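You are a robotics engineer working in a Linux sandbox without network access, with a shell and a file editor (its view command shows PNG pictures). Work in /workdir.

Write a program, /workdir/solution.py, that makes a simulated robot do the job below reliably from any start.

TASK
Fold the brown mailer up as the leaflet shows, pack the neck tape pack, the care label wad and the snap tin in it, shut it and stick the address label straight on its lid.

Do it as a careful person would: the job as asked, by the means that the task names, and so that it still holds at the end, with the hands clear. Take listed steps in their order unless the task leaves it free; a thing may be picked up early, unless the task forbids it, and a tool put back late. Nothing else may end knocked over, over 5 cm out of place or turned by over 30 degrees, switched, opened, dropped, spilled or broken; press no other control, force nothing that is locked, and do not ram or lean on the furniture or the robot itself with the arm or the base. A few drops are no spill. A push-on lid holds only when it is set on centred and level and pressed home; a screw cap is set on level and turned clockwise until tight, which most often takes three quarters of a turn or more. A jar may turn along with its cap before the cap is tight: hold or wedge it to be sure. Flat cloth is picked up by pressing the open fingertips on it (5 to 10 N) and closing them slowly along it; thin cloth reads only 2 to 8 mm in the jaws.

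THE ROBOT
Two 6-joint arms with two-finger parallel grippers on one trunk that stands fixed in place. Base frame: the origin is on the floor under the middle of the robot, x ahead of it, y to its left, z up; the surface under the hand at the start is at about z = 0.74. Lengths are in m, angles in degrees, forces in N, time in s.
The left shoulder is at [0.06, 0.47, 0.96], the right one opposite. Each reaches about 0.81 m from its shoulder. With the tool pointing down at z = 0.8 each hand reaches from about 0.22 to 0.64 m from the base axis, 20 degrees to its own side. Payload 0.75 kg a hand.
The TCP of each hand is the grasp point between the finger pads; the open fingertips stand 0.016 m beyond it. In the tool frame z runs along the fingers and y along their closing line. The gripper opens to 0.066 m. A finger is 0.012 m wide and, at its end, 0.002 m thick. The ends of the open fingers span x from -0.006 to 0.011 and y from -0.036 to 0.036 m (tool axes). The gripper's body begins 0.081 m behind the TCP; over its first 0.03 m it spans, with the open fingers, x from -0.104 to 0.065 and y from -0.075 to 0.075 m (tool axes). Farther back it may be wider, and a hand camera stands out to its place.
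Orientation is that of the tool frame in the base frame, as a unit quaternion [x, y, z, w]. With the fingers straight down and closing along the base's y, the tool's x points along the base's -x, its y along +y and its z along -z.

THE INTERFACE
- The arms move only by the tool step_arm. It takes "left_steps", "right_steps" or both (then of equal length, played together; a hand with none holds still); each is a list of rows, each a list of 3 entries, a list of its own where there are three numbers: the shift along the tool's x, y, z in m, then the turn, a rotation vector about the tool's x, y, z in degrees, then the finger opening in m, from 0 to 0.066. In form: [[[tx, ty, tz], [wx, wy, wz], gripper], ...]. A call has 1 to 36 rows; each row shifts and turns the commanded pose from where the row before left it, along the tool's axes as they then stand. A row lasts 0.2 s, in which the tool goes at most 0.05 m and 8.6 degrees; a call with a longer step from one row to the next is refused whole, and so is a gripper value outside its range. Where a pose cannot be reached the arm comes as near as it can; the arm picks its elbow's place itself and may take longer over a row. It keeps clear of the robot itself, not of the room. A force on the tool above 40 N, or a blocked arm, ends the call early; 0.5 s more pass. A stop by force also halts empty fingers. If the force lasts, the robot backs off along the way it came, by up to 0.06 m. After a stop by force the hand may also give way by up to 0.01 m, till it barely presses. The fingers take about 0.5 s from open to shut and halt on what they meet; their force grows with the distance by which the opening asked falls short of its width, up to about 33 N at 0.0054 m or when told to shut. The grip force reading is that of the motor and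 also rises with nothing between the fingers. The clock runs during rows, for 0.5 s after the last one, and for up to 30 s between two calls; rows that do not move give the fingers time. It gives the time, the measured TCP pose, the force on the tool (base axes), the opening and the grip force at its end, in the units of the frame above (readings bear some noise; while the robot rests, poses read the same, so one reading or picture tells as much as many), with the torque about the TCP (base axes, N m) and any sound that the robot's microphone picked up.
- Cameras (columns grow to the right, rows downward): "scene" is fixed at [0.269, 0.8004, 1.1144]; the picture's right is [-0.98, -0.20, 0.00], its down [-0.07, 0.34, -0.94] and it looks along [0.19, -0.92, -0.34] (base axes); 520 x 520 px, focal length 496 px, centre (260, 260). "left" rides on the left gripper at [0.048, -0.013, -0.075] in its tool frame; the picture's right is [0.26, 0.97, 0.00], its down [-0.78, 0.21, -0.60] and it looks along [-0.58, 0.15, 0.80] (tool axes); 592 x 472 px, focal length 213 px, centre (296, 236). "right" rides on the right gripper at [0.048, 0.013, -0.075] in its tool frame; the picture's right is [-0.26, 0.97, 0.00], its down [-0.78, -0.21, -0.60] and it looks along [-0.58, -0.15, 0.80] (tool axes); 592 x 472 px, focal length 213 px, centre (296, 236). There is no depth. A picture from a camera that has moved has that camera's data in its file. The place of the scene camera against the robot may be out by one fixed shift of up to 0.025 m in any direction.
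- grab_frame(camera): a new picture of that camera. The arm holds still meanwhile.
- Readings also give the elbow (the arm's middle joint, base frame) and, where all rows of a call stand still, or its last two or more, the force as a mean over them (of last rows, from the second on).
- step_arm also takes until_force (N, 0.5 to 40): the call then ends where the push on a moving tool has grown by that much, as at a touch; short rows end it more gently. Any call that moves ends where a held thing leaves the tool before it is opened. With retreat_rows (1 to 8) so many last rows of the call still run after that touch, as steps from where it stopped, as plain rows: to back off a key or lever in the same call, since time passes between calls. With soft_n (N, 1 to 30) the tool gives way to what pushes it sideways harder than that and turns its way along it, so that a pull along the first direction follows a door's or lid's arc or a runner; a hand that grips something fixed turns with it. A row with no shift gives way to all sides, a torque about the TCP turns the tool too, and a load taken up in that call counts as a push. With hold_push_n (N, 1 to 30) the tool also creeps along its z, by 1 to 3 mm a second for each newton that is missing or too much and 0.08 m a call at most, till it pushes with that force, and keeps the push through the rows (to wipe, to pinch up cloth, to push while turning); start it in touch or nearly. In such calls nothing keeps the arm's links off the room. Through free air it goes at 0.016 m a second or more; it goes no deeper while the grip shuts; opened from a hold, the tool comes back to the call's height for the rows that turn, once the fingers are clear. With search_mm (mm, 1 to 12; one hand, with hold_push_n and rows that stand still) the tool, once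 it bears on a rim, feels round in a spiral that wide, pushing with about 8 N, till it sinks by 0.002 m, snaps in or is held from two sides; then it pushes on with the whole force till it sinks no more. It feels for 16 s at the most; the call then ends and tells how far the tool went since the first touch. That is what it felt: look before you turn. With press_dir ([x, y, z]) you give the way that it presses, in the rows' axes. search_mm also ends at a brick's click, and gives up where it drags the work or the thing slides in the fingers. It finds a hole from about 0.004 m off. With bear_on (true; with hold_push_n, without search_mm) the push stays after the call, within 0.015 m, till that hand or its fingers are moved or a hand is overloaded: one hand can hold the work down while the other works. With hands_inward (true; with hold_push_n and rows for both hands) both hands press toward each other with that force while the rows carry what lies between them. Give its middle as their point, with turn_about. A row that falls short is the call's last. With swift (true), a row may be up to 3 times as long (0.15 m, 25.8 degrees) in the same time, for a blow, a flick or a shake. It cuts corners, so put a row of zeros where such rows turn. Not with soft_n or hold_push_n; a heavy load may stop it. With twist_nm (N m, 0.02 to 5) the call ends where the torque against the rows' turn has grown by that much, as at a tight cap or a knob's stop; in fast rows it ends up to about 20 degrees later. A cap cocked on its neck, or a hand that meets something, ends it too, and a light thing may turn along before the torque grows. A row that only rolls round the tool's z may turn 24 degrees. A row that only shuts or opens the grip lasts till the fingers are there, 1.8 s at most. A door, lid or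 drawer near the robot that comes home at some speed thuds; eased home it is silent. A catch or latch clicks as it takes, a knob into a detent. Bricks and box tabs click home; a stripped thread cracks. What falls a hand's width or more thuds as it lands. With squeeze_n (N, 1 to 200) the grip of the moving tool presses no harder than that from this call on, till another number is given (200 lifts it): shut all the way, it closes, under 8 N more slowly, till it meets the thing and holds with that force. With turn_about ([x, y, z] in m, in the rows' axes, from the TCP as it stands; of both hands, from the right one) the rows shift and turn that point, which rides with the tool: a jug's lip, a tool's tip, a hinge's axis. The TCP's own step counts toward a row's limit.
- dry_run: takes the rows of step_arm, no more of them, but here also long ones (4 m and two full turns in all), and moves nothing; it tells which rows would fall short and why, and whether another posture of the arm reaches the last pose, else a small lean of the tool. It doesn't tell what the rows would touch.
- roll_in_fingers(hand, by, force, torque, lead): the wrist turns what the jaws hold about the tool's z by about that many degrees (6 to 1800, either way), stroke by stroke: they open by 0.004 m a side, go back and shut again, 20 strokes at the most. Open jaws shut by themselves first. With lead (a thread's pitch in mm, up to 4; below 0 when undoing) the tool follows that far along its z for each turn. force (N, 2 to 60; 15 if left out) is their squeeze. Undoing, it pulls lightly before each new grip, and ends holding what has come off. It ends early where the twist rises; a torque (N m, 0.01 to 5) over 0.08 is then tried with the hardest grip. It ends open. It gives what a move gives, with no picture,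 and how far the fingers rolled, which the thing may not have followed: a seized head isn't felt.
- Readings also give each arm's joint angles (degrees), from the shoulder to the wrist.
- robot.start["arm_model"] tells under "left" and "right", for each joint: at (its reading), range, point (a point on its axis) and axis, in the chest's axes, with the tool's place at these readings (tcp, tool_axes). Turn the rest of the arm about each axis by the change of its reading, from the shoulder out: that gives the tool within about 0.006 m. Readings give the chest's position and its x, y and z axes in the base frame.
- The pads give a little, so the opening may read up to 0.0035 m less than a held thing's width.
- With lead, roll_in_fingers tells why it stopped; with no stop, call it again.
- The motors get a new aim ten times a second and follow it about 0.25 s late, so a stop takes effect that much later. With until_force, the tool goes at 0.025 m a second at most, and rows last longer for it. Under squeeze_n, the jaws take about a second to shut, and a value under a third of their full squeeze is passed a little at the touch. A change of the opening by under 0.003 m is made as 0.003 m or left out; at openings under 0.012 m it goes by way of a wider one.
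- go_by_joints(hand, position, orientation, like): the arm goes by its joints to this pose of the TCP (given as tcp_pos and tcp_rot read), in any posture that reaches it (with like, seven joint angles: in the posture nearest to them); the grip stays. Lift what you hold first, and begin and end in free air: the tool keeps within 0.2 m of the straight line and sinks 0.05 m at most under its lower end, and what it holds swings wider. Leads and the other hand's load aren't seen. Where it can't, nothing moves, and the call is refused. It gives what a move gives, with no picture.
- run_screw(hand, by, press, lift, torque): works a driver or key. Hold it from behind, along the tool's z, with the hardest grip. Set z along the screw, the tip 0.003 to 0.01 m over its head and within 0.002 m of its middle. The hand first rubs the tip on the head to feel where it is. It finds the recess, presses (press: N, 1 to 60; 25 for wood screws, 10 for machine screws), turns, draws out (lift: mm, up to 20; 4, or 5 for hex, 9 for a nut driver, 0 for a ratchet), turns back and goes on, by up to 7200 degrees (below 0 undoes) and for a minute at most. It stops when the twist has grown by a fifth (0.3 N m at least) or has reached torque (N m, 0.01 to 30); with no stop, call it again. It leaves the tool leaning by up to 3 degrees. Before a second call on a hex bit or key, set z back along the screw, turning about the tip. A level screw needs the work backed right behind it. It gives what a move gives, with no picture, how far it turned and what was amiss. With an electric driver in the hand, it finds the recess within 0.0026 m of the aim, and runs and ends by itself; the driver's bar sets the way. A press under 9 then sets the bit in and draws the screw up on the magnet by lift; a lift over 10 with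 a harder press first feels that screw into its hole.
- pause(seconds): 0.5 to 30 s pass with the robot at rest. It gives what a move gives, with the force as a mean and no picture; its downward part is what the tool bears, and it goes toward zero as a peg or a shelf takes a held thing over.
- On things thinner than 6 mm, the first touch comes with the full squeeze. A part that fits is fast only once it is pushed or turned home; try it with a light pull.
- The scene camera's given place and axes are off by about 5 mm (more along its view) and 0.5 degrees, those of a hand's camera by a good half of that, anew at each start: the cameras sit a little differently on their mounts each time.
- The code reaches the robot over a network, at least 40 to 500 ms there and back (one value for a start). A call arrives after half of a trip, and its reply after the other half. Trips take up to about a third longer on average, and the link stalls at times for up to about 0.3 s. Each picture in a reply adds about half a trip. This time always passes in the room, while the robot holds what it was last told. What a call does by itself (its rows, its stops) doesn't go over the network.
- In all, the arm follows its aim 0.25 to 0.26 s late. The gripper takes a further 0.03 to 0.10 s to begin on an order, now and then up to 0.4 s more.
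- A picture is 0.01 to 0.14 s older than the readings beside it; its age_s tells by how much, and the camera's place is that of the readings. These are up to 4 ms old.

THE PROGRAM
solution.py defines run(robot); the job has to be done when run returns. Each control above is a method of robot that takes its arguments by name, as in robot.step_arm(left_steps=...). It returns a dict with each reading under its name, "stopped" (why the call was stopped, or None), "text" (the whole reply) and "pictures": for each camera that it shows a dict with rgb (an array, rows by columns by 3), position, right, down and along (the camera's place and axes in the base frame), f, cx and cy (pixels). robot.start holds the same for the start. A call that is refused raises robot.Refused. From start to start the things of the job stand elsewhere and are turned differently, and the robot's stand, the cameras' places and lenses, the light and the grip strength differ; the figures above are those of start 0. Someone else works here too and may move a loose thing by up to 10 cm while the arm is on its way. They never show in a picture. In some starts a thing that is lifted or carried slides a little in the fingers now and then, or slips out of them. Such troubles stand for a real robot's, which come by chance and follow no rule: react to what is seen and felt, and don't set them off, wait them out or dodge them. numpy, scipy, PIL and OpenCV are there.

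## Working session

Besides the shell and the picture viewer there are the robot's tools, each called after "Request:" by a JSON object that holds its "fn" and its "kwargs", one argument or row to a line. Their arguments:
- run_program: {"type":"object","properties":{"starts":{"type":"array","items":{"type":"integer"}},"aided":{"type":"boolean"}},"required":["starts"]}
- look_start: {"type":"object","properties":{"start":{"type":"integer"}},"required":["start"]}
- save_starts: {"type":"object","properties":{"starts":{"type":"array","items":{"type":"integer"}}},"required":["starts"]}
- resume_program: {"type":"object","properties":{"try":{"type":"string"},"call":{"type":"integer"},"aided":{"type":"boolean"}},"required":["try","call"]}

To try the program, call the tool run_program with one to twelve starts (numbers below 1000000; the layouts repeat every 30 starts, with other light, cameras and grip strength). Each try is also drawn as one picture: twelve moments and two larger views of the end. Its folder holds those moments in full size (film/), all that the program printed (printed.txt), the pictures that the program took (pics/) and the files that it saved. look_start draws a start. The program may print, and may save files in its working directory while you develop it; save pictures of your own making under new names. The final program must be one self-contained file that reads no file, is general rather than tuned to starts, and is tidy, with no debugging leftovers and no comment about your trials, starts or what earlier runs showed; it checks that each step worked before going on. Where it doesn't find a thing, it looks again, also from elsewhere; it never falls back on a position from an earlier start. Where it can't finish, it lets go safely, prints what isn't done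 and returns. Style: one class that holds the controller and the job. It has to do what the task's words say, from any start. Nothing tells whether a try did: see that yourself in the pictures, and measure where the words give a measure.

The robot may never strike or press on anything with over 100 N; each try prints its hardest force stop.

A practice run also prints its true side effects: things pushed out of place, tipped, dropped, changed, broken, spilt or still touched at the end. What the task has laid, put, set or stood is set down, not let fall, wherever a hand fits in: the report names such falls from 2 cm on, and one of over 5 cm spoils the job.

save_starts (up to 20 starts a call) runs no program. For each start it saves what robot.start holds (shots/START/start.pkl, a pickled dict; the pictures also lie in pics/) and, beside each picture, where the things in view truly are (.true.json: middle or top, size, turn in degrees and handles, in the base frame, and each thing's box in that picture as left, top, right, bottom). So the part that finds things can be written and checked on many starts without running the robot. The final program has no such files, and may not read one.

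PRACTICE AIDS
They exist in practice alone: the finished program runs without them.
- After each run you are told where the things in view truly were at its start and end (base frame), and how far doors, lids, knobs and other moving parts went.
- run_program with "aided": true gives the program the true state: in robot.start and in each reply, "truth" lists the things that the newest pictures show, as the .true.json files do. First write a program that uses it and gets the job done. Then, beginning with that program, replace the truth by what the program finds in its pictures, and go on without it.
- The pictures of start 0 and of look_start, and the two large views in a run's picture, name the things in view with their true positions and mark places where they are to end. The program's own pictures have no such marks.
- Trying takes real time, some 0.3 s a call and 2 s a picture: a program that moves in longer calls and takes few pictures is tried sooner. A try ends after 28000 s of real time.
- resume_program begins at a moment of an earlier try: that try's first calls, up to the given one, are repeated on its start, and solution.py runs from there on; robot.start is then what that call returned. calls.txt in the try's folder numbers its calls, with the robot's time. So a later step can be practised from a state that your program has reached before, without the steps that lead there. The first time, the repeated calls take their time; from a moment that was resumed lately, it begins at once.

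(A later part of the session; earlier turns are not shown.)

View /workdir/runs/106_start9/film.png

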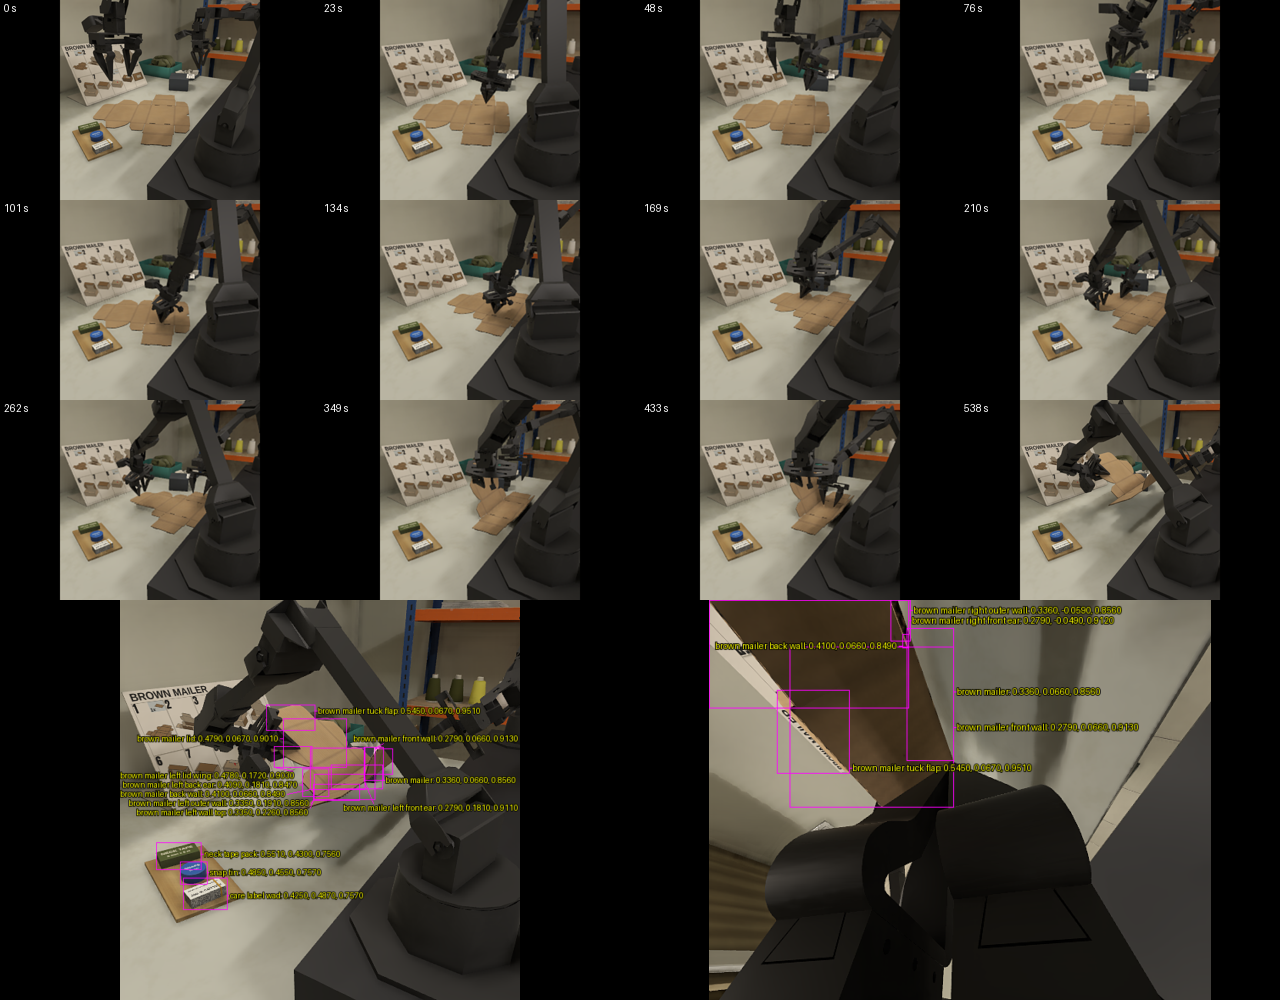

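```bash
cd /workdir && cat src/b2_room.py src/d_job.py src/i_job.py
```

```text
    # ---------------------------------------------------------------- clearances

    def placed(self, aim, side, box=None):
        """An aim in the room, from one in the box frame that is written for work on the left side."""
        box, mirror = self.box if box is None else box, np.diag([1, side, 1])
        return moved(Aim(mirror @ aim.p, mirror @ aim.turn @ mirror, aim.gap, mirror @ aim.push), rz(box[2]), (*box[:2], TABLE))

    def play(self, hand, *aims, **options):
        """Takes a hand through aims in the box frame; they are written for the left hand and mirrored for the right."""
        return self.move({hand: [self.placed(aim, SIDE[hand]) for aim in aims]}, **options)

    def play_both(self, left, right, **options):
        return self.move({h: [self.placed(aim, SIDE[h]) for aim in aims] for h, aims in zip(HANDS, (left, right))},
                         **options)

    def press_on(self, hand, aim, force=14, above=0.06):
        """Brings the fingers down on card at the aim's height and leaves them pressing. Returns the aim that they press at."""
        aim = shifted(aim, UP * (aim.p[2] - self.hull(aim, FINGER)[:, 2].min()))
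        self.reach(hand, drawn_back(aim, above))
        self.play(hand, shifted(aim, UP * 0.004), speed=0.08)
        self.play(hand, pushing(aim, 0, 0, -force), speed=0.02, free=False, wait=1)
        self.relax(hand)
        return pushing(aim, 0, 0, -force)

    def let_up(self, *hands, back=0.06):
        self.move({h: pushing(shifted(self.aim[h], UP * 0.006), 0, 0, 0) for h in hands}, speed=0.02, free=False)
        self.move({h: drawn_back(self.aim[h], back) for h in hands})

    def riding(self, aim, panel, angles):
        """Where an aim on the flat blank goes with its panel."""
        return moved(aim, *self.folded(angles)[panel])

    def on_panel(self, hand, panel):
        """The aim on the flat blank that the hand has now, if it rides with this panel."""
        turn, shift = self.folded(self.angles, self.box)[panel]
        return self.placed(moved(self.aim[hand], turn.T, -turn.T @ shift - UP * TABLE), SIDE[hand], np.zeros(3))

    @staticmethod
    def hull(aim, fingers=FINGER[FINGER[:, 2] < -0.025], body=GRIPPER_BODY):
        """Points on the gripper's hull, all but the ends of the fingers."""
        fingers = fingers + (0, aim.gap / 2, 0)
        return aim.p + np.vstack([fingers, fingers * (1, -1, 1), body]) @ aim.turn.T

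    def touching(self, aim, panel, angles, inside=False):
        """The aim, moved square to a panel until the fingers just touch its outer (or inner) face."""
        turn, shift = self.folded(angles)[panel]
        flat = (self.hull(aim, FINGER, np.zeros((0, 3))) - shift) @ turn
        cells = np.clip(flat[:, :2] * 2000 + (300.5, 500.5), 0, 999).astype(int)
        heights = flat[self.cover[cells[:, 0], cells[:, 1]] == list(PANELS).index(panel) + 1, 2]
        return shifted(aim, turn[:, 2] * (CARD - heights.min() if inside else -heights.max()))

    def card_points(self, angles, box=None):
        """Points all over the mailer when it is folded so."""
        return self.place_points(self.folded(angles, box), *self.face)

    def map_room(self):
        """Notes how far each place over the table is from the things that stand on it."""
        blocks = [(place, np.add(THINGS[name].size, (0, 0, 1000 * self.ground(name, place)))) for name, place in self.places.items()]
        if "label" in self.places:
            label = self.places["label"]
            blocks.append((label + rz(label[2])[:, 1] * FEEDER_BEHIND, FEEDER))
        x, y, z = (MAP_CORNER[i] + MAP_CELL * np.arange(MAP_CELLS[i]) for i in range(3))
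        spots = np.stack(np.meshgrid(x, y, indexing="ij"), -1)
        heights = np.where(spots[..., 0] < PLINTH[0], PLINTH[1], 0.0)
        heights[(spots[..., 0] > LEAFLET[0]) & (abs(spots[..., 1]) < LEAFLET[1])] = np.inf
        heights[(spots[..., 0] > SUNDRIES[0]) & (spots[..., 1] < SUNDRIES[1])] = SUNDRIES[2]
        for place, size in blocks:
            inside = np.all(abs((spots - place[:2]) @ rz(place[2])[:2, :2]) < np.array(size[:2]) / 2000 + MAP_CELL / 2, -1)
            heights[inside] = np.maximum(heights[inside], TABLE + size[2] / 1000 + MAP_CELL / 2)
        free = z > heights[..., None]
        self.distances = (distance_transform_edt(free) - distance_transform_edt(~free)) * MAP_CELL

    def clearance(self, points):
        """How far these points are from the things around the mailer; less than nothing inside them."""
        return map_coordinates(self.distances, np.moveaxis((points - MAP_CORNER) / MAP_CELL, -1, 0), order=1, mode="nearest")

    def comfort(self, hand, *aims):
        """The least margin that the arm has at these aims: degrees for its joints, millimetres for its gripper."""
        return min(min(self.ease(hand, aim.p, aim.turn), 1000 * self.clearance(self.hull(aim)).min()) for aim in aims)

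    def rehearse(self, stage):
        """Goes through a stage in thought. Gives the hands' aims in the box frame, and those at things elsewhere."""
        double, back = copy.copy(self), rz(-self.box[2])
        double.box, double.angles, double.rehearsal, double.elsewhere = np.zeros(3), dict(self.angles), [], []
        double.way_back = {}
        double.aim = {h: moved(aim, back, -back @ (*self.box[:2], 0)) for h, aim in self.aim.items()}
        stage(double)
        return double.rehearsal, double.elsewhere

    def best_place(self, stage):
        """Where the mailer should lie for a stage: within easy reach, clear of all else, and near to where it is."""
        def thinned(points, cell=0.012, top=PLINTH[1] + 0.03):
            points = points[points[:, 2] < top]
            return points[np.unique(np.round(points / cell), axis=0, return_index=True)[1]]

        def spread(points, places):
            return points @ Rotation.from_euler("z", -places[:, 2:], degrees=True).as_matrix() + places[:, None] * (1, 1, 0)

        (aims, elsewhere), whole = self.rehearse(stage), self.card_points(self.angles, np.zeros(3))
        grid = np.meshgrid(np.arange(0.26, 0.401, 0.01), np.arange(-0.16, 0.261, 0.02), np.arange(-45, 46, 5))
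        places = np.vstack([self.box, np.stack(grid, -1).reshape(-1, 3)])
        card = thinned(whole)
        margins = {"card": 1000 * self.clearance(spread(card, places)).min(1)}
        keep = margins["card"] >= min(0, margins["card"][0])
        places, margins["card"] = places[keep], margins["card"][keep]
        ways = [self.clearance(spread(card, self.box + t * (places - self.box))).min(1) for t in (0.2, 0.4, 0.6, 0.8)]
        margins["way"] = 1000 * np.min(ways, 0) + max(12, 12 - margins["card"][0])
        if elsewhere:
            gripper = cKDTree(np.vstack([self.hull(aim, FINGER[::3]) for aim in elsewhere]))
            spare = gripper.query(spread(thinned(whole, 0.025, np.inf), places), distance_upper_bound=0.06)[0]
            margins["spare"] = 1000 * spare.min(1, initial=0.06) - 20
        for hand in {hand for hand, _ in aims}:
            own = [aim for h, aim in aims if h == hand]
            hull = thinned(np.vstack([self.hull(aim, FINGER[::3]) for aim in own]))
            margins[f"{hand} room"] = 1000 * self.clearance(spread(hull, places)).min(1, initial=0.1)
            turns = Rotation.from_euler("z", places[:, 2:], degrees=True).as_matrix()[:, None] @ [aim.turn for aim in own]
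            tips = spread(np.array([aim.p for aim in own]), places)
            margins[f"{hand} ease"] = self.ease(hand, tips.reshape(-1, 3), turns.reshape(-1, 3, 3)).reshape(len(places), -1).min(1)
        cost = np.exp(-np.array(list(margins.values())) / 6).sum(0) + np.linalg.norm((places - self.box) * (1, 1, 0.003), axis=1)
        best = np.argmin(cost + 0.25 * (np.arange(len(cost)) > 0))
        self.margins = {k: int(v[best]) for k, v in margins.items()}  #D
        return places[best] if best else self.box

    def travel(self, hand, goal, speed=0.24):
        """Goes to an aim in free air by turning the joints, swerving toward the resting place as far as needed."""
        if self.rehearsal is not None:
            self.aim[hand] = goal
            return self.move({hand: goal})
        if hand in self.adrift:
            with suppress(self.robot.Refused):
                self.pin_command(hand, *self.command[hand], self.planned[hand])
        rest = self.rest_aim(hand)
        first, last, home = self.planned[hand], *(self.joints_for(hand, aim.p, aim.turn) for aim in (goal, rest))
        self.check(last is not None, f"the {hand} hand cannot reach {np.round(goal.p, 3)}")
        things = cKDTree(np.vstack([self.card_points(self.angles, self.box), self.hull(self.aim[OTHER[hand]])]))

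        def room(aim):
            hull = self.hull(aim, FINGER[::3])
            return min(things.query(hull, distance_upper_bound=0.04)[0].min(), self.clearance(hull).min() + 0.005,
                       hull[:, 2].min() - TABLE, 0.03)

        routes = []
        for pull in (0.0, 0.2, 0.4, 0.7, 1.0):
            corners = [first, *(q + pull * (home - q) * (1, 1, 1, 1, 1, 0.5) for q in (first, last)), last]
            aims = []
            for a, b in zip(corners, corners[1:]):
                for q in np.linspace(a, b, int(np.ceil(max(abs(b - a) / (4, 4, 5, 7, 7, 7.5)))) + 1)[1:]:
                    p, turn = self.true_pose(hand, q)
                    aims.append(Aim(p + TIP * turn[:, 2], turn, goal.gap))
            routes.append((min(map(room, aims + [goal])), -pull, aims + [goal]))
            if routes[-1][0] > min(room(goal), room(self.aim[hand])) - 0.003:
                break
        return self.move({hand: max(routes, key=lambda route: route[:2])[2]}, speed=speed, spin=42)

    def reach(self, hand, aim, **options):
        return self.travel(hand, self.placed(aim, SIDE[hand]), **options)

    def rest_aim(self, hand):
        return Aim(np.array([0.33, SIDE[hand] * 0.36, 0.98]), facing(-SIDE[hand] * 40), OPEN)

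    def sight_blank(self, hand):
        """Pictures of the blank in many postures of the arm."""
        side, views = SIDE[hand], []
        for u, v, w, heading, lean, roll in SIGHTINGS:
            aims = [self.placed(pose((u, v, w), facing(-heading, lean + more, roll)), side) for more in range(0, 41, 8)]
            aim = next((aim for aim in aims if self.comfort(hand, aim) > 3), None)
            if aim:
                self.move({hand: aim}, speed=0.18, spin=40, wait=1)
                views.append(self.look(hand))
        self.move({hand: self.aim[hand]._replace(p=np.r_[self.aim[hand].p[:2], 0.93])}, speed=0.2)
        self.retire(hand)
        return views

    def survey(self):
        """Finds the blank, and uses its known shape to learn where the hands and cameras truly are."""
        for x, lean in ((0.33, -8), (0.35, 0), (0.31, -12)):
            self.errors = {h: np.zeros(len(ARM_SPREAD)) for h in HANDS}
            for hand in sorted(HANDS, key=lambda h: -SIDE[h] * self.aim[h].p[1]):
                self.jump(hand, np.array([x, SIDE[hand] * 0.2, 1.0]), facing(-SIDE[hand] * 25, lean))
            self.move({h: self.aim[h]._replace(gap=0.0) for h in HANDS}, wait=2)
            if not self.find_blank([self.look(h) for h in HANDS]):
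                continue
            self.move({h: self.rest_aim(h) for h in HANDS}, speed=0.2)
            views = self.sight_blank("left") + self.sight_blank("right")
            for roughly in (True, False):
                sightings = [view for view in views if self.sight_on_blank(view, roughly)]
                misfits = self.calibrate(sightings) if sightings else None
            self.say("calibrated", len(sightings), np.round(misfits, 1), self.box * (1000, 1000, 1))  #D
            if min(sum(view["camera"] == h for view in sightings) for h in HANDS) >= 5 and misfits.max() < 5:
                return
        raise Setback("the flat mailer was not found")

    def seek(self, hand, *names):
        """Finds these things, looking from as many places as it takes. Returns those that it does not find."""
        missing = list(names)
        for x, y, heading in LOOKOUTS:
            aim = Aim(np.array([x, SIDE[hand] * y, 1.0]), facing(SIDE[hand] * heading, 26), OPEN)
            self.travel(hand, aim)
            view = self.look(hand)
            self.white.setdefault(hand, self.table_colour(view))
            for name in list(missing):
                place = self.find([view], name, aim.p + 0.25 * aim.turn[:, 2] - 0.04 * rz(SIDE[hand] * heading)[:, 0], 0.22)
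                if place is not None:
                    self.places[name] = place
                    missing.remove(name)
            if not missing:
                break
        self.map_room()
        return missing

    def locate(self, hand, *names):
        missing = self.seek(hand, *names)
        self.check(not missing, f"not found: {', '.join(missing)}")

    def spot(self, hand, name):
        """Looks whether a thing is still about where it was. Returns how far it has gone, or inf."""
        place = self.find([self.look(hand)], name, self.places[name], 0.11)
        if place is None:
            return np.inf
        before, self.places[name] = self.places[name], place
        turned = 0 if name == "snap tin" else wrap(place[2] - before[2], 180)
        return np.linalg.norm(np.r_[(place - before)[:2], turned / 2000])

    # ---------------------------------------------------------------- the job

    def let_go(self):
        """Sets down what is carried, opens the fingers and draws the hands clear."""
        for hand in HANDS[::-1]:
            with suppress(Setback, self.robot.Refused):
                if hand in self.way_back:
                    self.move({hand: self.way_back.pop(hand)}, speed=0.06, free=False)
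                self.move({hand: pushing(self.aim[hand], 0, 0, 0)}, free=False)
                self.grip(hand, min(66, 1000 * self.reading[f"{hand}_finger_gap"] + 20), squeeze_n=200)
                if self.aim[hand].p[2] < TABLE + 0.16:
                    self.move({hand: drawn_back(self.aim[hand], 0.08)}, speed=0.08)
        self.angles.update(floor=0, lift=0)

    def make_room(self, stage):
        """Moves the mailer to where a stage can be done."""
        for _ in range(4):
            goal = self.best_place(stage)
            if goal is self.box:
                break
            self.shift(goal)
        self.say("STAGE", str(stage)[22:], self.box * (1000, 1000, 1), min(self.margins.items(), key=lambda m: m[1]))  #D

    def perform(self, *call):
        self.make_room(methodcaller(*call))
        methodcaller(*call)(self)

    def persist(self, step, ranges):
        """Does a step. After a setback it lets go, looks how far these folds have got, and goes on from there."""
        for _ in range(3):
            try:
                return step()
            except Setback as setback:
                self.say("SETBACK", setback)  #D
                self.let_go()
                self.observe(ranges)
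        step()

    def find_everything(self):
        self.survey()
        self.locate("left", "board", *BERTHS)
        self.locate("right", "label")
        self.observe()

    def roll_right_wall(self):
        self.perform("begin_right_wall")
        self.slide(HANDS, self.best_place(methodcaller("finish_right_wall")))
        self.finish_right_wall()

    def shut(self):
        self.stand_by("left")
        self.pin_wall("right")
        self.shut_lid("left")
        self.let_up("left")
        self.let_up("right")
        flaps = ("tuck", "left wing", "right wing")
        self.angles.update(dict.fromkeys(("lid", *flaps), 90))
        self.observe({"lid": (20, 90), **dict.fromkeys(flaps, (10, 90))})
        self.check(self.angles["lid"] > 80, "the lid did not stay shut")
        self.check(all(self.angles[flap] > 50 for flap in flaps), "a flap of the lid sticks out")
        self.angles.update(dict.fromkeys(("lid", *flaps), 90))
        self.glance(HANDS)

    def label(self):
        self.lay_label(self.fetch_label())
        self.press_label()
        self.observe()
        if self.rehearsal is None:
            place = self.find([self.look(h) for h in HANDS], "label", self.box, 0.06)
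            self.check(place is not None, "the label is not on the lid")
            self.check(abs(wrap(place[2] - self.box[2] - 90, 180)) < 10, "the label is not straight")

    def shut_and_label(self):
        self.shut()
        self.label()

    def shut_with_room_to_label(self):
        self.make_room(methodcaller("shut_and_label"))
        self.shut()

    def steps(self):
        """The job in order: what each step is, and what does it."""
        def persistently(step, ranges):
            return partial(self.persist, step, ranges)

        def stage(*call):
            return partial(self.perform, *call)

        def side(hand):
            return {f"{hand} outer": (0, 90), f"{hand} top": (0, 90), f"{hand} inner": (0, 110)}

        yield "finding the things", self.find_everything
        yield "the front and back walls", persistently(
            stage("raise_walls"), {"back": (0, 110), "lid": (-60, 10), "front": (0, 110), "left wing": (0, 45)})
        for hand, wall in product(HANDS, ("back", "front")):
            yield f"the {hand} {wall} ear", persistently(stage("fold_ear", hand, wall), {**WALLS, f"{hand} {wall} ear": (-60, 110)})
        yield "the left wall", persistently(stage("roll_left_wall"), side("left"))
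        yield "the right wall", persistently(self.roll_right_wall, side("right"))
        for hand in HANDS:
            yield f"the lid's {hand} flaps", persistently(
                stage("fold_lid_flaps", hand), {"lid": (-50, 0), "tuck": (0, 90), f"{hand} wing": (0, 120)})
        yield "packing", persistently(stage("pack"), {})
        yield "shutting the lid", persistently(self.shut_with_room_to_label, {"lid": (-40, 90), "tuck": (0, 100)})
        yield "the label", self.label

    def work(self):
        steps = list(self.steps())
        for index, (_, step) in enumerate(steps):
            try:
                step()
            except (Setback, self.robot.Refused) as trouble:
                self.let_go()
                print(f"Stopped, as {trouble}. Not done: {', '.join(name for name, _ in steps[index:])}.")
                return
        print("The mailer is folded, packed, shut and labelled.")
```

```bash
cd /workdir && cat src/e_fold.py
```

```text
    # ---------------------------------------------------------------- small skills

    def stand_by(self, hand):
        self.reach(hand, pose((-20, 190, 170), facing(-75, 42), 66))

    def retire(self, hand):
        self.travel(hand, self.rest_aim(hand))

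    def glance(self, cameras, ranges=None, **options):
        """Looks with these cameras, and updates the mailer's place and the folds that have a range."""
        if self.rehearsal is not None:
            return
        views, box, angles = [self.look(camera) for camera in cameras], self.box, dict(self.angles)
        for seek in (False, True)[:len(cameras)]:
            if seek:
                self.seek_mailer(views)
            self.scan_folds(views, ranges or {})
            share = self.fit_mailer(views, list(ranges or {}), **{"radii": (20, 12, 6, 3, 2), **options})
            self.seen(views, ranges, share)  #D
            if share > 0.45:
                return
            self.box, self.angles = box, dict(angles)
        raise Setback("the mailer is not as it should be")

    def observe(self, ranges=None):
        for hand in HANDS:
            self.stand_by(hand)
        self.glance(HANDS, ranges)

    def wait(self, seconds):
        if self.rehearsal is None:
            self.reading = self.robot.pause(seconds=seconds)

    def check(self, done, trouble):
        if not done and self.rehearsal is None:
            raise Setback(trouble)

    def pinch(self, hand, what):
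        """Shuts the fingers on one layer of card."""
        gap = self.grip(hand, 0, squeeze_n=200)
        self.say("pinch", what, gap)  #D
        self.check(1.2 < gap < 6, f"the {hand} hand missed the {what}")

    def hold_floor(self, hand, u=-20, v=25, gap=50):
        return self.press_on(hand, pose((u, v, 3), facing(-90, 22), gap))

    def shift(self, goal):
        """Slides the mailer to a new place, and looks where it has got to."""
        self.say("shift", self.box * (1000, 1000, 1), goal * (1000, 1000, 1))  #D
        if self.angles["front"] < 45:
            self.drag_blank(goal)
        else:
            self.draw_by_wall(goal)
        self.observe()

    def easiest(self, hand, aims, goal):
        """The aim in the box frame that suits the hand best, both here and with the mailer at the goal."""
        scores = [self.comfort(hand, *(self.placed(aim, SIDE[hand], box) for box in (self.box, goal))) for aim in aims]
        best = int(np.argmax(np.minimum(scores, 18)))
        return scores[best], hand, aims[best]

    def drag_blank(self, goal):
        """Slides the flat blank under the fingertips of both hands."""
        aims = [pose((u, v, 3), facing(heading, lean)) for v in (130, 78) for u in (0, 35, -35)
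                for heading in (-50, -70, -30) for lean in (20, 30)]
        paths = {}
        for hand in HANDS:
            hold = self.press_on(hand, self.easiest(hand, aims, goal)[2], 10)
            path = [self.placed(hold, SIDE[hand], box) for box in np.linspace(self.box, goal, 5)]
            paths[hand] = [pushing(aim, *2.7 * unit(path[-1].p - path[0].p)[:2], -10) for aim in path[1:]]
        self.move(paths, speed=0.05, spin=12, free=False, wait=2, gently=True)
        self.box = goal
        self.let_up(*HANDS)

    def draw_by_wall(self, goal):
        """Slides the mailer by its standing front wall."""
        aims = [self.riding(pose((-102, v, 1.5), pointing((cos(lean), -sin(lean), 0), np.array([0, 1.0, 0])), 40),
                            "front", self.angles) for v in (0, 20, 40) for lean in (15, 25, 35)]
        _, hand, hold = max((self.easiest(hand, aims, goal) for hand in HANDS), key=lambda choice: choice[0])
        self.retire(OTHER[hand])
        self.reach(hand, drawn_back(hold, 0.05))
        self.play(hand, hold, speed=0.06)
        self.pinch(hand, "front wall")
        self.slide([hand], goal)
        self.leave_wall(hand)

    def pry(self, hand, flap, u, edge, hinge, turn):
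        """Sets the outer fingertip on the table beside a flap, pushes into its edge and swings it up till it stays ajar."""
        def at(v, w, inward=0.0, down=0.0, slope=0.0):
            return pose((u, v, w), turn, 40, (0, -inward * cos(slope), -inward * sin(slope) - down), finger=1)

        def arc(angle, inward=9.0, down=0.0, radius=edge - hinge - 1.2):
            return at(hinge + radius * cos(angle), table + radius * sin(angle), inward, down, angle)

        for beside in (3, 4, 5, 3, 6):
            self.reach(hand, at(edge + 7, 45))
            self.glance([hand], radii=(10, 6, 3, 2))
            self.play(hand, at(edge + beside, 7), speed=0.06)
            self.settle(hand)
            self.play(hand, at(edge + beside, 2), at(edge + beside, 2, down=6), speed=0.02, free=False, wait=1)
            tip, axes = self.tip(hand)
            table = 1000 * (tip[2] + SIDE[hand] * axes[2, 1] * 0.02 - TABLE)
            self.play(hand, arc(0, 6, 6.5), arc(0, 8, 3), arc(0), speed=0.02, free=False, gently=True)
            self.play(hand, arc(3), *map(arc, np.linspace(10, 62, 6)), speed=0.05, free=False)
            self.play(hand, arc(57, 0, 0, edge - hinge + 20), speed=0.05, free=False)
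            self.angles[flap] = 20
            self.glance([hand], {flap: (0, 45)})
            if self.angles[flap] > 10:
                return
        raise Setback(f"the {flap} flap did not lift")

    def crease(self, hand, press, reached, angle):
        """Bears down on a wall ever harder till it lies at the angle, and gives the crease time to set."""
        for force in np.arange(9, 28, 1.5):
            self.play(hand, press(min(angle, 128 + 1.8 * force), force), speed=0.03, free=False, wait=4)
            self.say("crease", force, reached(), self.force(hand))  #D
            if reached() > angle - 1.5 or np.linalg.norm(self.reading[f"{hand}_wrist_force"]) > 32:
                break
        self.play(hand, press(angle, force / 2), speed=0.03, free=False)
        self.wait(10)

    # ---------------------------------------------------------------- front and back walls

    def lift_wing(self):
        self.press_on("right", pose((165, 30, 3), facing(-55, 33)), 15)
        self.pry("left", "left wing", 183, 136.3, 81.6, ry(-8) @ facing(-90, 14, -90))
        self.let_up("right")

    def on_lid(self, back, gap=0.0, **angles):
        """The left hand's pinch on the lid's edge, with the back wall at this angle."""
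        return self.riding(self.lid_pinch._replace(gap=gap / 1000), "lid", {"back": back, **angles})

    def raise_lid(self):
        """Pinches the lifted wing and raises the lid by it until it stays up."""
        def on_wing(back, lid, wing, gap=0.0, twist=0):
            turn = pointing((-sin(15), -cos(15), 0), np.array([1.0, 0, 0])) @ rz(twist)
            return self.riding(pose((176, 104, 1.5), turn, gap), "left wing", {"back": back, "lid": lid, "left wing": wing})

        astride = on_wing(0, 0, 55, 40, twist=22)
        self.reach("left", shifted(astride, (0.004, 0.04, 0.04)))
        self.play("left", shifted(astride, (0.004, 0.034, 0)), speed=0.08)
        self.play("left", astride, speed=0.05)
        self.grip("left", 5)
        self.play("left", on_wing(6, 0, 52, 3, twist=12), on_wing(14, 0, 46), speed=0.04, free=False)
        self.pinch("left", "lid's wing")
        self.play("left", *[on_wing(back, -max(0, back - 60) / 2.5, max(20, 56 - 0.7 * back)) for back in (25, 40, 55, 70, 85, 100)],
                  speed=0.07, free=False, wait=15)
        self.snap("up", "right")  #D
        self.play("left", on_wing(80, -6, 20), on_wing(60, 0, 20), speed=0.07, free=False)
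        self.grip("left", 56)
        self.angles.update({"back": 46, "lid": 0, "left wing": 20})

    def take_lid(self):
        """Pinches the edge of the lid, which has to be raised first if it lies flat."""
        self.lid_pinch, flat = LID_PINCH, self.angles["back"] < 25
        if flat:
            self.lift_wing()
        self.hold_floor("right", -30 if self.angles["front"] < 45 else 0)
        if flat:
            self.raise_lid()
        else:
            self.reach("left", drawn_back(self.on_lid(self.angles["back"], 56, lid=self.angles["lid"]), 0.05))
        back = max(self.angles["back"], 64)
        self.play("left", self.on_lid(self.angles["back"] + 2, 56, lid=self.angles["lid"]), speed=0.05)
        self.play("left", self.on_lid(back, 30, lid=self.angles["lid"]), speed=0.05)
        self.pinch("left", "lid")
        self.angles.update({"back": back, "left wing": 4})
        self.glance(["right"], {"back": (back - 6, back + 6)})
        self.let_up("right")

    def take_front(self):
        """Tips the blank up by its lid, so that the right hand can pinch the front wall."""
        self.stand_by("right")
        self.play("left", *[pushing(self.on_lid(back, lid=lid), 0, 0, -force)
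                            for back, lid, force in ((82, 0, 2), (100, 0, 5), (120, -8, 6), (136, -18, 6))],
                  speed=0.08, wait=5, free=False)
        self.snap("138", "right")  #D
        self.way_back["left"] = [self.placed(self.on_lid(64), 1)]
        self.play("left", self.on_lid(120, lid=-8, lift=5), self.on_lid(100, lift=12), self.on_lid(80, lift=20),
                  self.on_lid(60, lift=45), self.on_lid(48, lift=70), self.on_lid(36, lift=90), speed=0.1, wait=2)
        self.angles.update(back=61, floor=25, lift=90)
        self.reach("right", drawn_back(self.on_front(0, 66, slant=15), 0.06))
        if self.rehearsal is None:
            self.sight_hanging_blank()
        self.lid_pinch = self.on_panel("left", "lid")
        aim = self.on_front(0, 66, slant=10)
        self.play("right", drawn_back(aim, 0.04), aim, speed=0.06)
        self.pinch("right", "front wall")

    def sight_hanging_blank(self):
        views = [self.look(h) for h in HANDS]
        tilt = max(range(0, 56, 3), key=lambda t: self.agreement(views, {**self.angles, "floor": t, "back": 36 + t}, self.box))
        self.angles.update(floor=tilt, back=36 + tilt)
        self.fit_mailer(views, ("floor", "back", "lift"), radii=(20, 12, 6, 3, 2))
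        self.seen(views, ("floor", "back", "lift"))  #D

    def on_front(self, front, gap=0.0, slant=0.0, **angles):
        """The right hand's pinch on the front wall's edge."""
        angles = {**self.angles, **angles}
        aim, steeper = (self.riding(FRONT_PINCH, "front", {**angles, "front": front + more}) for more in (0, slant))
        return Aim(aim.p, steeper.turn, gap / 1000)

    def raise_front(self):
        """Lowers the blank onto the table while the front wall comes up."""
        tilt, back = self.angles["floor"], self.angles["back"]
        stages = [(25, 0.85 * tilt, 70), (45, 0.6 * tilt, 38), (65, 0.3 * tilt, 10), (90, 0, -1), (105, 0, -1)]
        self.play_both([self.on_lid(back, floor=t, lift=lift) for _, t, lift in stages],
                       [self.on_front(front, floor=t, lift=lift) for front, t, lift in stages], speed=0.06, free=False)
        self.angles.update(floor=0, lift=0, front=100)
        del self.way_back["left"]

    def crease_front(self, angle):
        """Presses the front wall far over with the outer finger."""
        def press(front, force=0.0):
            spot = self.riding(pose((-102, 40, 0), DOWN), "front", {"front": front}).p * 1000
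            turn = ry(np.interp(front, (90, 105, 140), (0, 12, -5))) @ facing(-90, 12)
            return pose(spot, turn, 62, (0.25 * force, 0, -force), finger=-1)

        def reached():
            tip, axes = self.tip("right")
            u, _, w = min((self.to_box(tip + way * 0.031 * axes[:, 1]) for way in (-1, 1)), key=lambda p: p[0]) - PANELS["front"].hinge
            return 180 - np.degrees(np.arctan2(w - CARD / 2, u))

        self.play("right", press(100), speed=0.06, free=False)
        self.glance(["right"], {"front": (85, 110)})
        self.play("right", press(105), press(115, 2), press(128, 5), press(138, 8), speed=0.04, free=False)
        self.angles["front"] = 138
        self.glance(["right"], {"front": (120, 150)})
        self.crease("right", press, reached, angle)
        self.snap("front deep", "right", "left")  #D
        self.play("right", *map(press, (140, 120, 100, 85, 75)), speed=0.06)
        self.move({"right": shifted(self.aim["right"], UP * 0.06)})
        self.angles.update({"front": 90, "left front ear": -8, "right front ear": -8})
        self.stand_by("right")
        self.glance(["right"], {"front": (70, 110), "back": (45, 85)})

    def crease_back(self, angle):
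        """Presses the back wall far over by the lid, which is left leaning back out of the way."""
        def press(back, force=0.0):
            return pushing(self.on_lid(back, lid=np.interp(back, (80, 100, 130, 165), (0, -7, -36, -62))), 0, 0, -force)

        def reached():
            tried = np.arange(100, 180)
            return np.interp(TABLE - self.tip("left")[0][2], [-press(back).p[2] for back in tried], tried)

        self.play("left", press(80, 3), press(90, 7), speed=0.06, free=False, wait=3)
        self.say("slip", 1000 * (self.tip("left")[0][2] - self.aim["left"].p[2]))  #D
        self.lid_pinch = shifted(self.lid_pinch, (self.tip("left")[0][2] - self.aim["left"].p[2], 0, 0))
        self.play("left", press(105, 8), press(120, 8), press(132, 8), press(141, 8), speed=0.05, free=False)
        self.crease("left", press, reached, angle)
        self.snap("back deep", "right", "scene")  #D
        self.play("left", *[self.on_lid(b, lid=np.interp(b, (90, 165), (-30, -62)), lift=2) for b in (150, 135, 118, 104, 92)],
                  speed=0.08, free=False)
        self.grip("left", 40)
        self.move({"left": drawn_back(self.aim["left"], 0.08)})
        self.angles.update({"back": 90, "lid": -32, "left back ear": -35, "right back ear": -35})

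    def raise_walls(self):
        self.take_lid()
        if self.angles["front"] < 80:
            self.take_front()
            self.raise_front()
            self.crease_front(155)
        self.stand_by("right")
        self.crease_back(168)
        self.observe({**WALLS, **{f"{hand} {wall} ear": (-60, 10) for hand in HANDS for wall in ("front", "back")}})
        self.check(min(self.angles["front"], self.angles["back"]) > 74, "the front and back walls did not stay up")

    # ---------------------------------------------------------------- ears and side walls

    def on_ear(self, wall, angle, gap=0.0, stand=89.0):
        """The pinch on an ear that is folded so far, with its wall standing at this angle."""
        way, name = (1 if wall == "back" else -1), f"left {wall} ear"
        lean = np.interp(angle, (0, 35, 90, 140), (33, 22, 26, 14)) if way > 0 else 0.0
        turn = pointing((-way * cos(lean), -sin(lean), 0), np.array([0.0, way, 0.0]))
        return self.riding(pose((way * 95, 122, 1.5), turn, gap), name, {wall: stand, name: angle})

    def fold_ear(self, hand, wall):
        """Pinches an ear, turns it far round and keeps it there, so that it springs back to about square."""
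        hold = partial(self.on_ear, wall)
        self.stand_by(hand)
        self.press_on(OTHER[hand], pose((0, 165, 3), facing(-30, 8), 50))
        flat = hold(0, 44, min(self.angles[wall], 90))
        start = flat._replace(p=hold(self.angles[f"{hand} {wall} ear"], 0, self.angles[wall]).p)
        self.reach(hand, drawn_back(start, 0.05))
        self.play(hand, start, flat, speed=0.08)
        self.pinch(hand, f"{wall} ear")
        self.play(hand, *map(hold, (0, 20, 40, 60, 80, 100, 120, 135, 146)), speed=0.06, free=False)
        self.wait(10)
        self.play(hand, *map(hold, (130, 110, 90)), pushing(hold(88, stand=92), 0, 0, -4), speed=0.06, free=False, wait=2)
        self.play(hand, hold(88, stand=92), free=False)
        self.leave_wall(hand, 25)
        self.angles[f"{hand} {wall} ear"] = 85
        self.let_up(OTHER[hand], back=0.09)
        self.observe({**WALLS, f"{hand} {wall} ear": (40, 110)})
        self.check(self.angles[f"{hand} {wall} ear"] > 62, f"the {hand} {wall} ear did not stay folded")

    def seat_back_wall(self, hand):
        """A back wall that leans out lifts its ears into the way of the roll; a push on an ear sets it upright."""
        astride = self.on_ear("back", 86, 26, min(self.angles["back"], 90))
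        self.reach(hand, drawn_back(astride, 0.05))
        self.play(hand, astride, speed=0.06)
        self.pinch(hand, "back ear")
        self.play(hand, pushing(self.on_ear("back", 87, stand=91), 0, 0, -6), speed=0.02, free=False, wait=10)
        self.leave_wall(hand, 25)
        self.snap("seated", "scene")  #D

    def raise_side(self, hand):
        """Pries the side flap off the table, pinches its end and carries it up."""
        def fork(v, w):
            return pose((0, v, w), facing(-90, 40, -90), 40, finger=1)

        def carry(outer, curl, gap=0.0):
            aim = pose((0, 207, 1.5), rz(outer / 8) @ facing(-90, 90, -90), gap)
            return self.riding(aim, "left inner", {"left outer": outer, "left top": curl / 2, "left inner": curl / 2})

        self.pry(hand, f"{hand} inner", 0, 224.7, 160, facing(-90, 14, -90))
        self.play(hand, fork(250, 40), fork(245, 6), speed=0.08)
        self.play(hand, fork(208, 8), fork(200, 20), fork(192, 35), carry(0, 52, 40), speed=0.05)
        self.pinch(hand, "side flap")
        self.play(hand, *[carry(*stage) for stage in ((15, 45), (30, 38), (45, 30), (60, 22), (75, 14), (85, 8))],
                  speed=0.06, free=False, wait=5)
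        self.snap("raised", OTHER[hand])  #D
        self.play(hand, carry(72, 16), carry(58, 24), speed=0.06, free=False)
        self.grip(hand, 50)
        self.move({hand: drawn_back(self.aim[hand], 0.06)})
        self.angles.update({f"{hand} outer": 47, f"{hand} top": 6, f"{hand} inner": 13})

    @staticmethod
    def leading(v, w, lean, least=0.0):
        """The inner fingertip at this place, the other finger just outside the upright wall."""
        gap = max((95.5 - v) / cos(lean), (94.7 - v) * cos(lean) - (66 - w) * (sin(lean) + 1 / 16), least)
        return pose((-4, v, w), ry(np.interp(lean, (15, 33), (-12, 0))) @ facing(-90, lean, -90), min(66, gap), finger=-1)

    def rolling(self, curl, lean, radius=38):
        """The inner fingertip on the inner panel when that has come so far round."""
        return self.leading(86.3 - radius * sin(curl) + 1.5 * cos(curl), 65.5 + radius * cos(curl) + 1.5 * sin(curl), lean)

    def start_roll(self, hand):
        """Pushes the raised flap upright and its end over the ears, down between the front and back walls.

        The fingertip keeps close to the wall's top at first, or only the second of the two creases there would fold."""
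        def push(outer, top, lean, force=0.0, off=2.0):
            aim = pose((0, 173, -off), DOWN, 0, (0, 0, force))
            aim = self.riding(aim, "left inner", {"left outer": outer, "left top": top, "left inner": 15})
            return pushing(self.leading(*1000 * aim.p[1:], lean, 24), *aim.push)

        self.play(hand, self.leading(215, 140, 35, 24), speed=0.1)
        self.glance([hand], {f"{hand} outer": (30, 65), f"{hand} inner": (0, 35)})
        ajar = self.angles[f"{hand} outer"]
        self.check(ajar > 32, f"the {hand} flap did not stay up")
        lean = np.interp(ajar, (35, 50), (58, 50))
        self.play(hand, self.leading(212, 85, lean, 24), push(ajar, 5, lean, off=12), speed=0.1)
        self.play(hand, push(60, 5, 44, 1), push(75, 5, 38, 1), push(90, 5, 35, 2), speed=0.06, free=False)
        self.play(hand, *[push(90, top, 35, 4) for top in (30, 55, 80, 100, 112)], speed=0.02, free=False, wait=30)
        self.snap("creased", "scene")  #D
        self.play(hand, self.rolling(125, 27, 25), self.rolling(126, 22), speed=0.04, free=False)
        self.snap("started", "scene", OTHER[hand])  #D

    def restart_roll(self, hand):
        """Pushes a wall that has sprung open upright again with the outer finger, the inner one passing over its curl."""
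        def push(outer, lean, gap):
            spot = self.riding(pose((-4, 133, -0.5), DOWN), "left outer", {"left outer": outer}).p
            return pose(1000 * spot, facing(-90, lean, -90), gap, finger=1)

        ajar = self.angles[f"{hand} outer"]
        self.reach(hand, drawn_back(push(ajar - 15, 52, 66), 0.05))
        self.play(hand, push(ajar - 15, 52, 66), speed=0.06)
        self.play(hand, push(65, 44, 66), push(88, 33, 60), self.rolling(126, 22), speed=0.03, free=False)

    def begin_roll(self, hand):
        """Brings the fingers astride the half-rolled wall, from however far that has got."""
        outer, curl = self.angles[f"{hand} outer"], self.angles[f"{hand} top"] + self.angles[f"{hand} inner"]
        if outer > 78 and curl > 150:
            self.reach(hand, drawn_back(self.rolling(135, 15, 48), 0.08))
        elif outer > 25 and curl > 80:
            self.restart_roll(hand)
        else:
            if outer < 32:
                self.raise_side(hand)
            self.start_roll(hand)
        self.angles.update({f"{hand} outer": 90, f"{hand} top": 70, f"{hand} inner": 50})

    def lock_side(self, hand):
        """Squeezes the roll shut, then strokes down it with the lightest grip, which draws the tabs into their slots."""
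        def astride(w, lean=0.0, gap=0.0, force=0.0):
            return pose((-4, 90, w), ry(-12) @ facing(-90, lean, -90), gap, (0, 0, -force))

        self.play(hand, self.rolling(135, 15, 48), self.rolling(150, 4, 52), speed=0.04, free=False)
        self.play(hand, self.rolling(158, -7, 52), self.rolling(163, -7, 52), speed=0.02, spin=10, free=False, wait=1)
        for light in (1, 2, 1):
            self.grip(hand, 0, wait=4, squeeze_n=200)
            self.play(hand, astride(21), speed=0.02, spin=10, free=False, wait=2)
            self.say("closed", self.reading[f"{hand}_finger_gap"]); self.snap("closed", OTHER[hand])  #D
            self.grip(hand, 0, wait=8, squeeze_n=light)
            self.play(hand, astride(17, force=2), astride(10, force=3), speed=0.004, free=False, wait=2)
            self.say("stroked", self.reading[f"{hand}_finger_gap"]); self.snap("stroked", OTHER[hand])  #D
            self.grip(hand, 18, wait=3, squeeze_n=200)
            self.play(hand, astride(21, -7, 18), speed=0.02, spin=10, free=False)
            self.snap("loose", OTHER[hand])  #D
            if self.clicks:
                break
        self.play(hand, astride(30, 0, 30), astride(95, 0, 30), speed=0.08, free=False)
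        self.angles.update({f"{hand} top": 80, f"{hand} inner": 100})

    def press_home(self, hand):
        """Presses on top of a rolled wall, so that its tabs go right into their slots."""
        self.press_on(hand, pose((-5, 87.5, 66.5), ry(-8) @ facing(-90, 0), 44), 18, above=0.04)
        self.wait(2)
        self.snap("home", "scene")  #D
        self.let_up(hand)

    def hold_wall(self, hand):
        """Clamps a finished side wall between the fingers."""
        astride = pose((-25, 90, 41), ry(-10) @ facing(-90, 0, 90), 36)
        self.reach(hand, drawn_back(astride, 0.065))
        self.play(hand, astride, speed=0.06)
        self.settle(hand)
        gap = self.grip(hand, 0, squeeze_n=200)
        self.say("wall", hand, gap)  #D
        self.check(6.5 < gap < 11.5, f"the {hand} wall is not rolled tight")
        self.move({hand: pushing(self.aim[hand], 0, 0, -4.5)}, free=False)

    def slide(self, hands, goal):
        """Slides the mailer to a new place with the hands that are on it."""
        holds = {hand: self.on_panel(hand, "floor") for hand in hands}
        self.box = np.array(goal, float)
        self.move({hand: self.placed(hold, SIDE[hand]) for hand, hold in holds.items()}, speed=0.06, spin=15, free=False, wait=2)

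    def leave_wall(self, hand, gap=34):
        self.move({hand: pushing(self.aim[hand], 0, 0, 0)}, free=False)
        self.grip(hand, gap, squeeze_n=200)
        self.move({hand: drawn_back(self.aim[hand], 0.075)})

    def roll_left_wall(self):
        self.stand_by("right")
        if self.angles["left outer"] < 25:
            self.seat_back_wall("left")
        self.stand_by("left")
        self.press_on("right", pose((5, 35, 3), facing(-30, 15, -90)))
        self.begin_roll("left")
        self.let_up("right", back=0.09)
        self.finish_roll("left")

    def begin_right_wall(self):
        self.stand_by("right")
        self.hold_wall("left")
        self.begin_roll("right")

    def finish_right_wall(self):
        self.leave_wall("left")
        self.finish_roll("right")

    def finish_roll(self, hand):
        self.stand_by(OTHER[hand])
        self.lock_side(hand)
        self.observe({"lid": (-50, 0)})
        self.press_home(hand)
        self.check(self.clicks, f"the tabs of the {hand} wall did not click home")
        self.clicks = 0
        self.angles.update({f"{hand} top": 90, f"{hand} inner": 90})
        self.observe()
```

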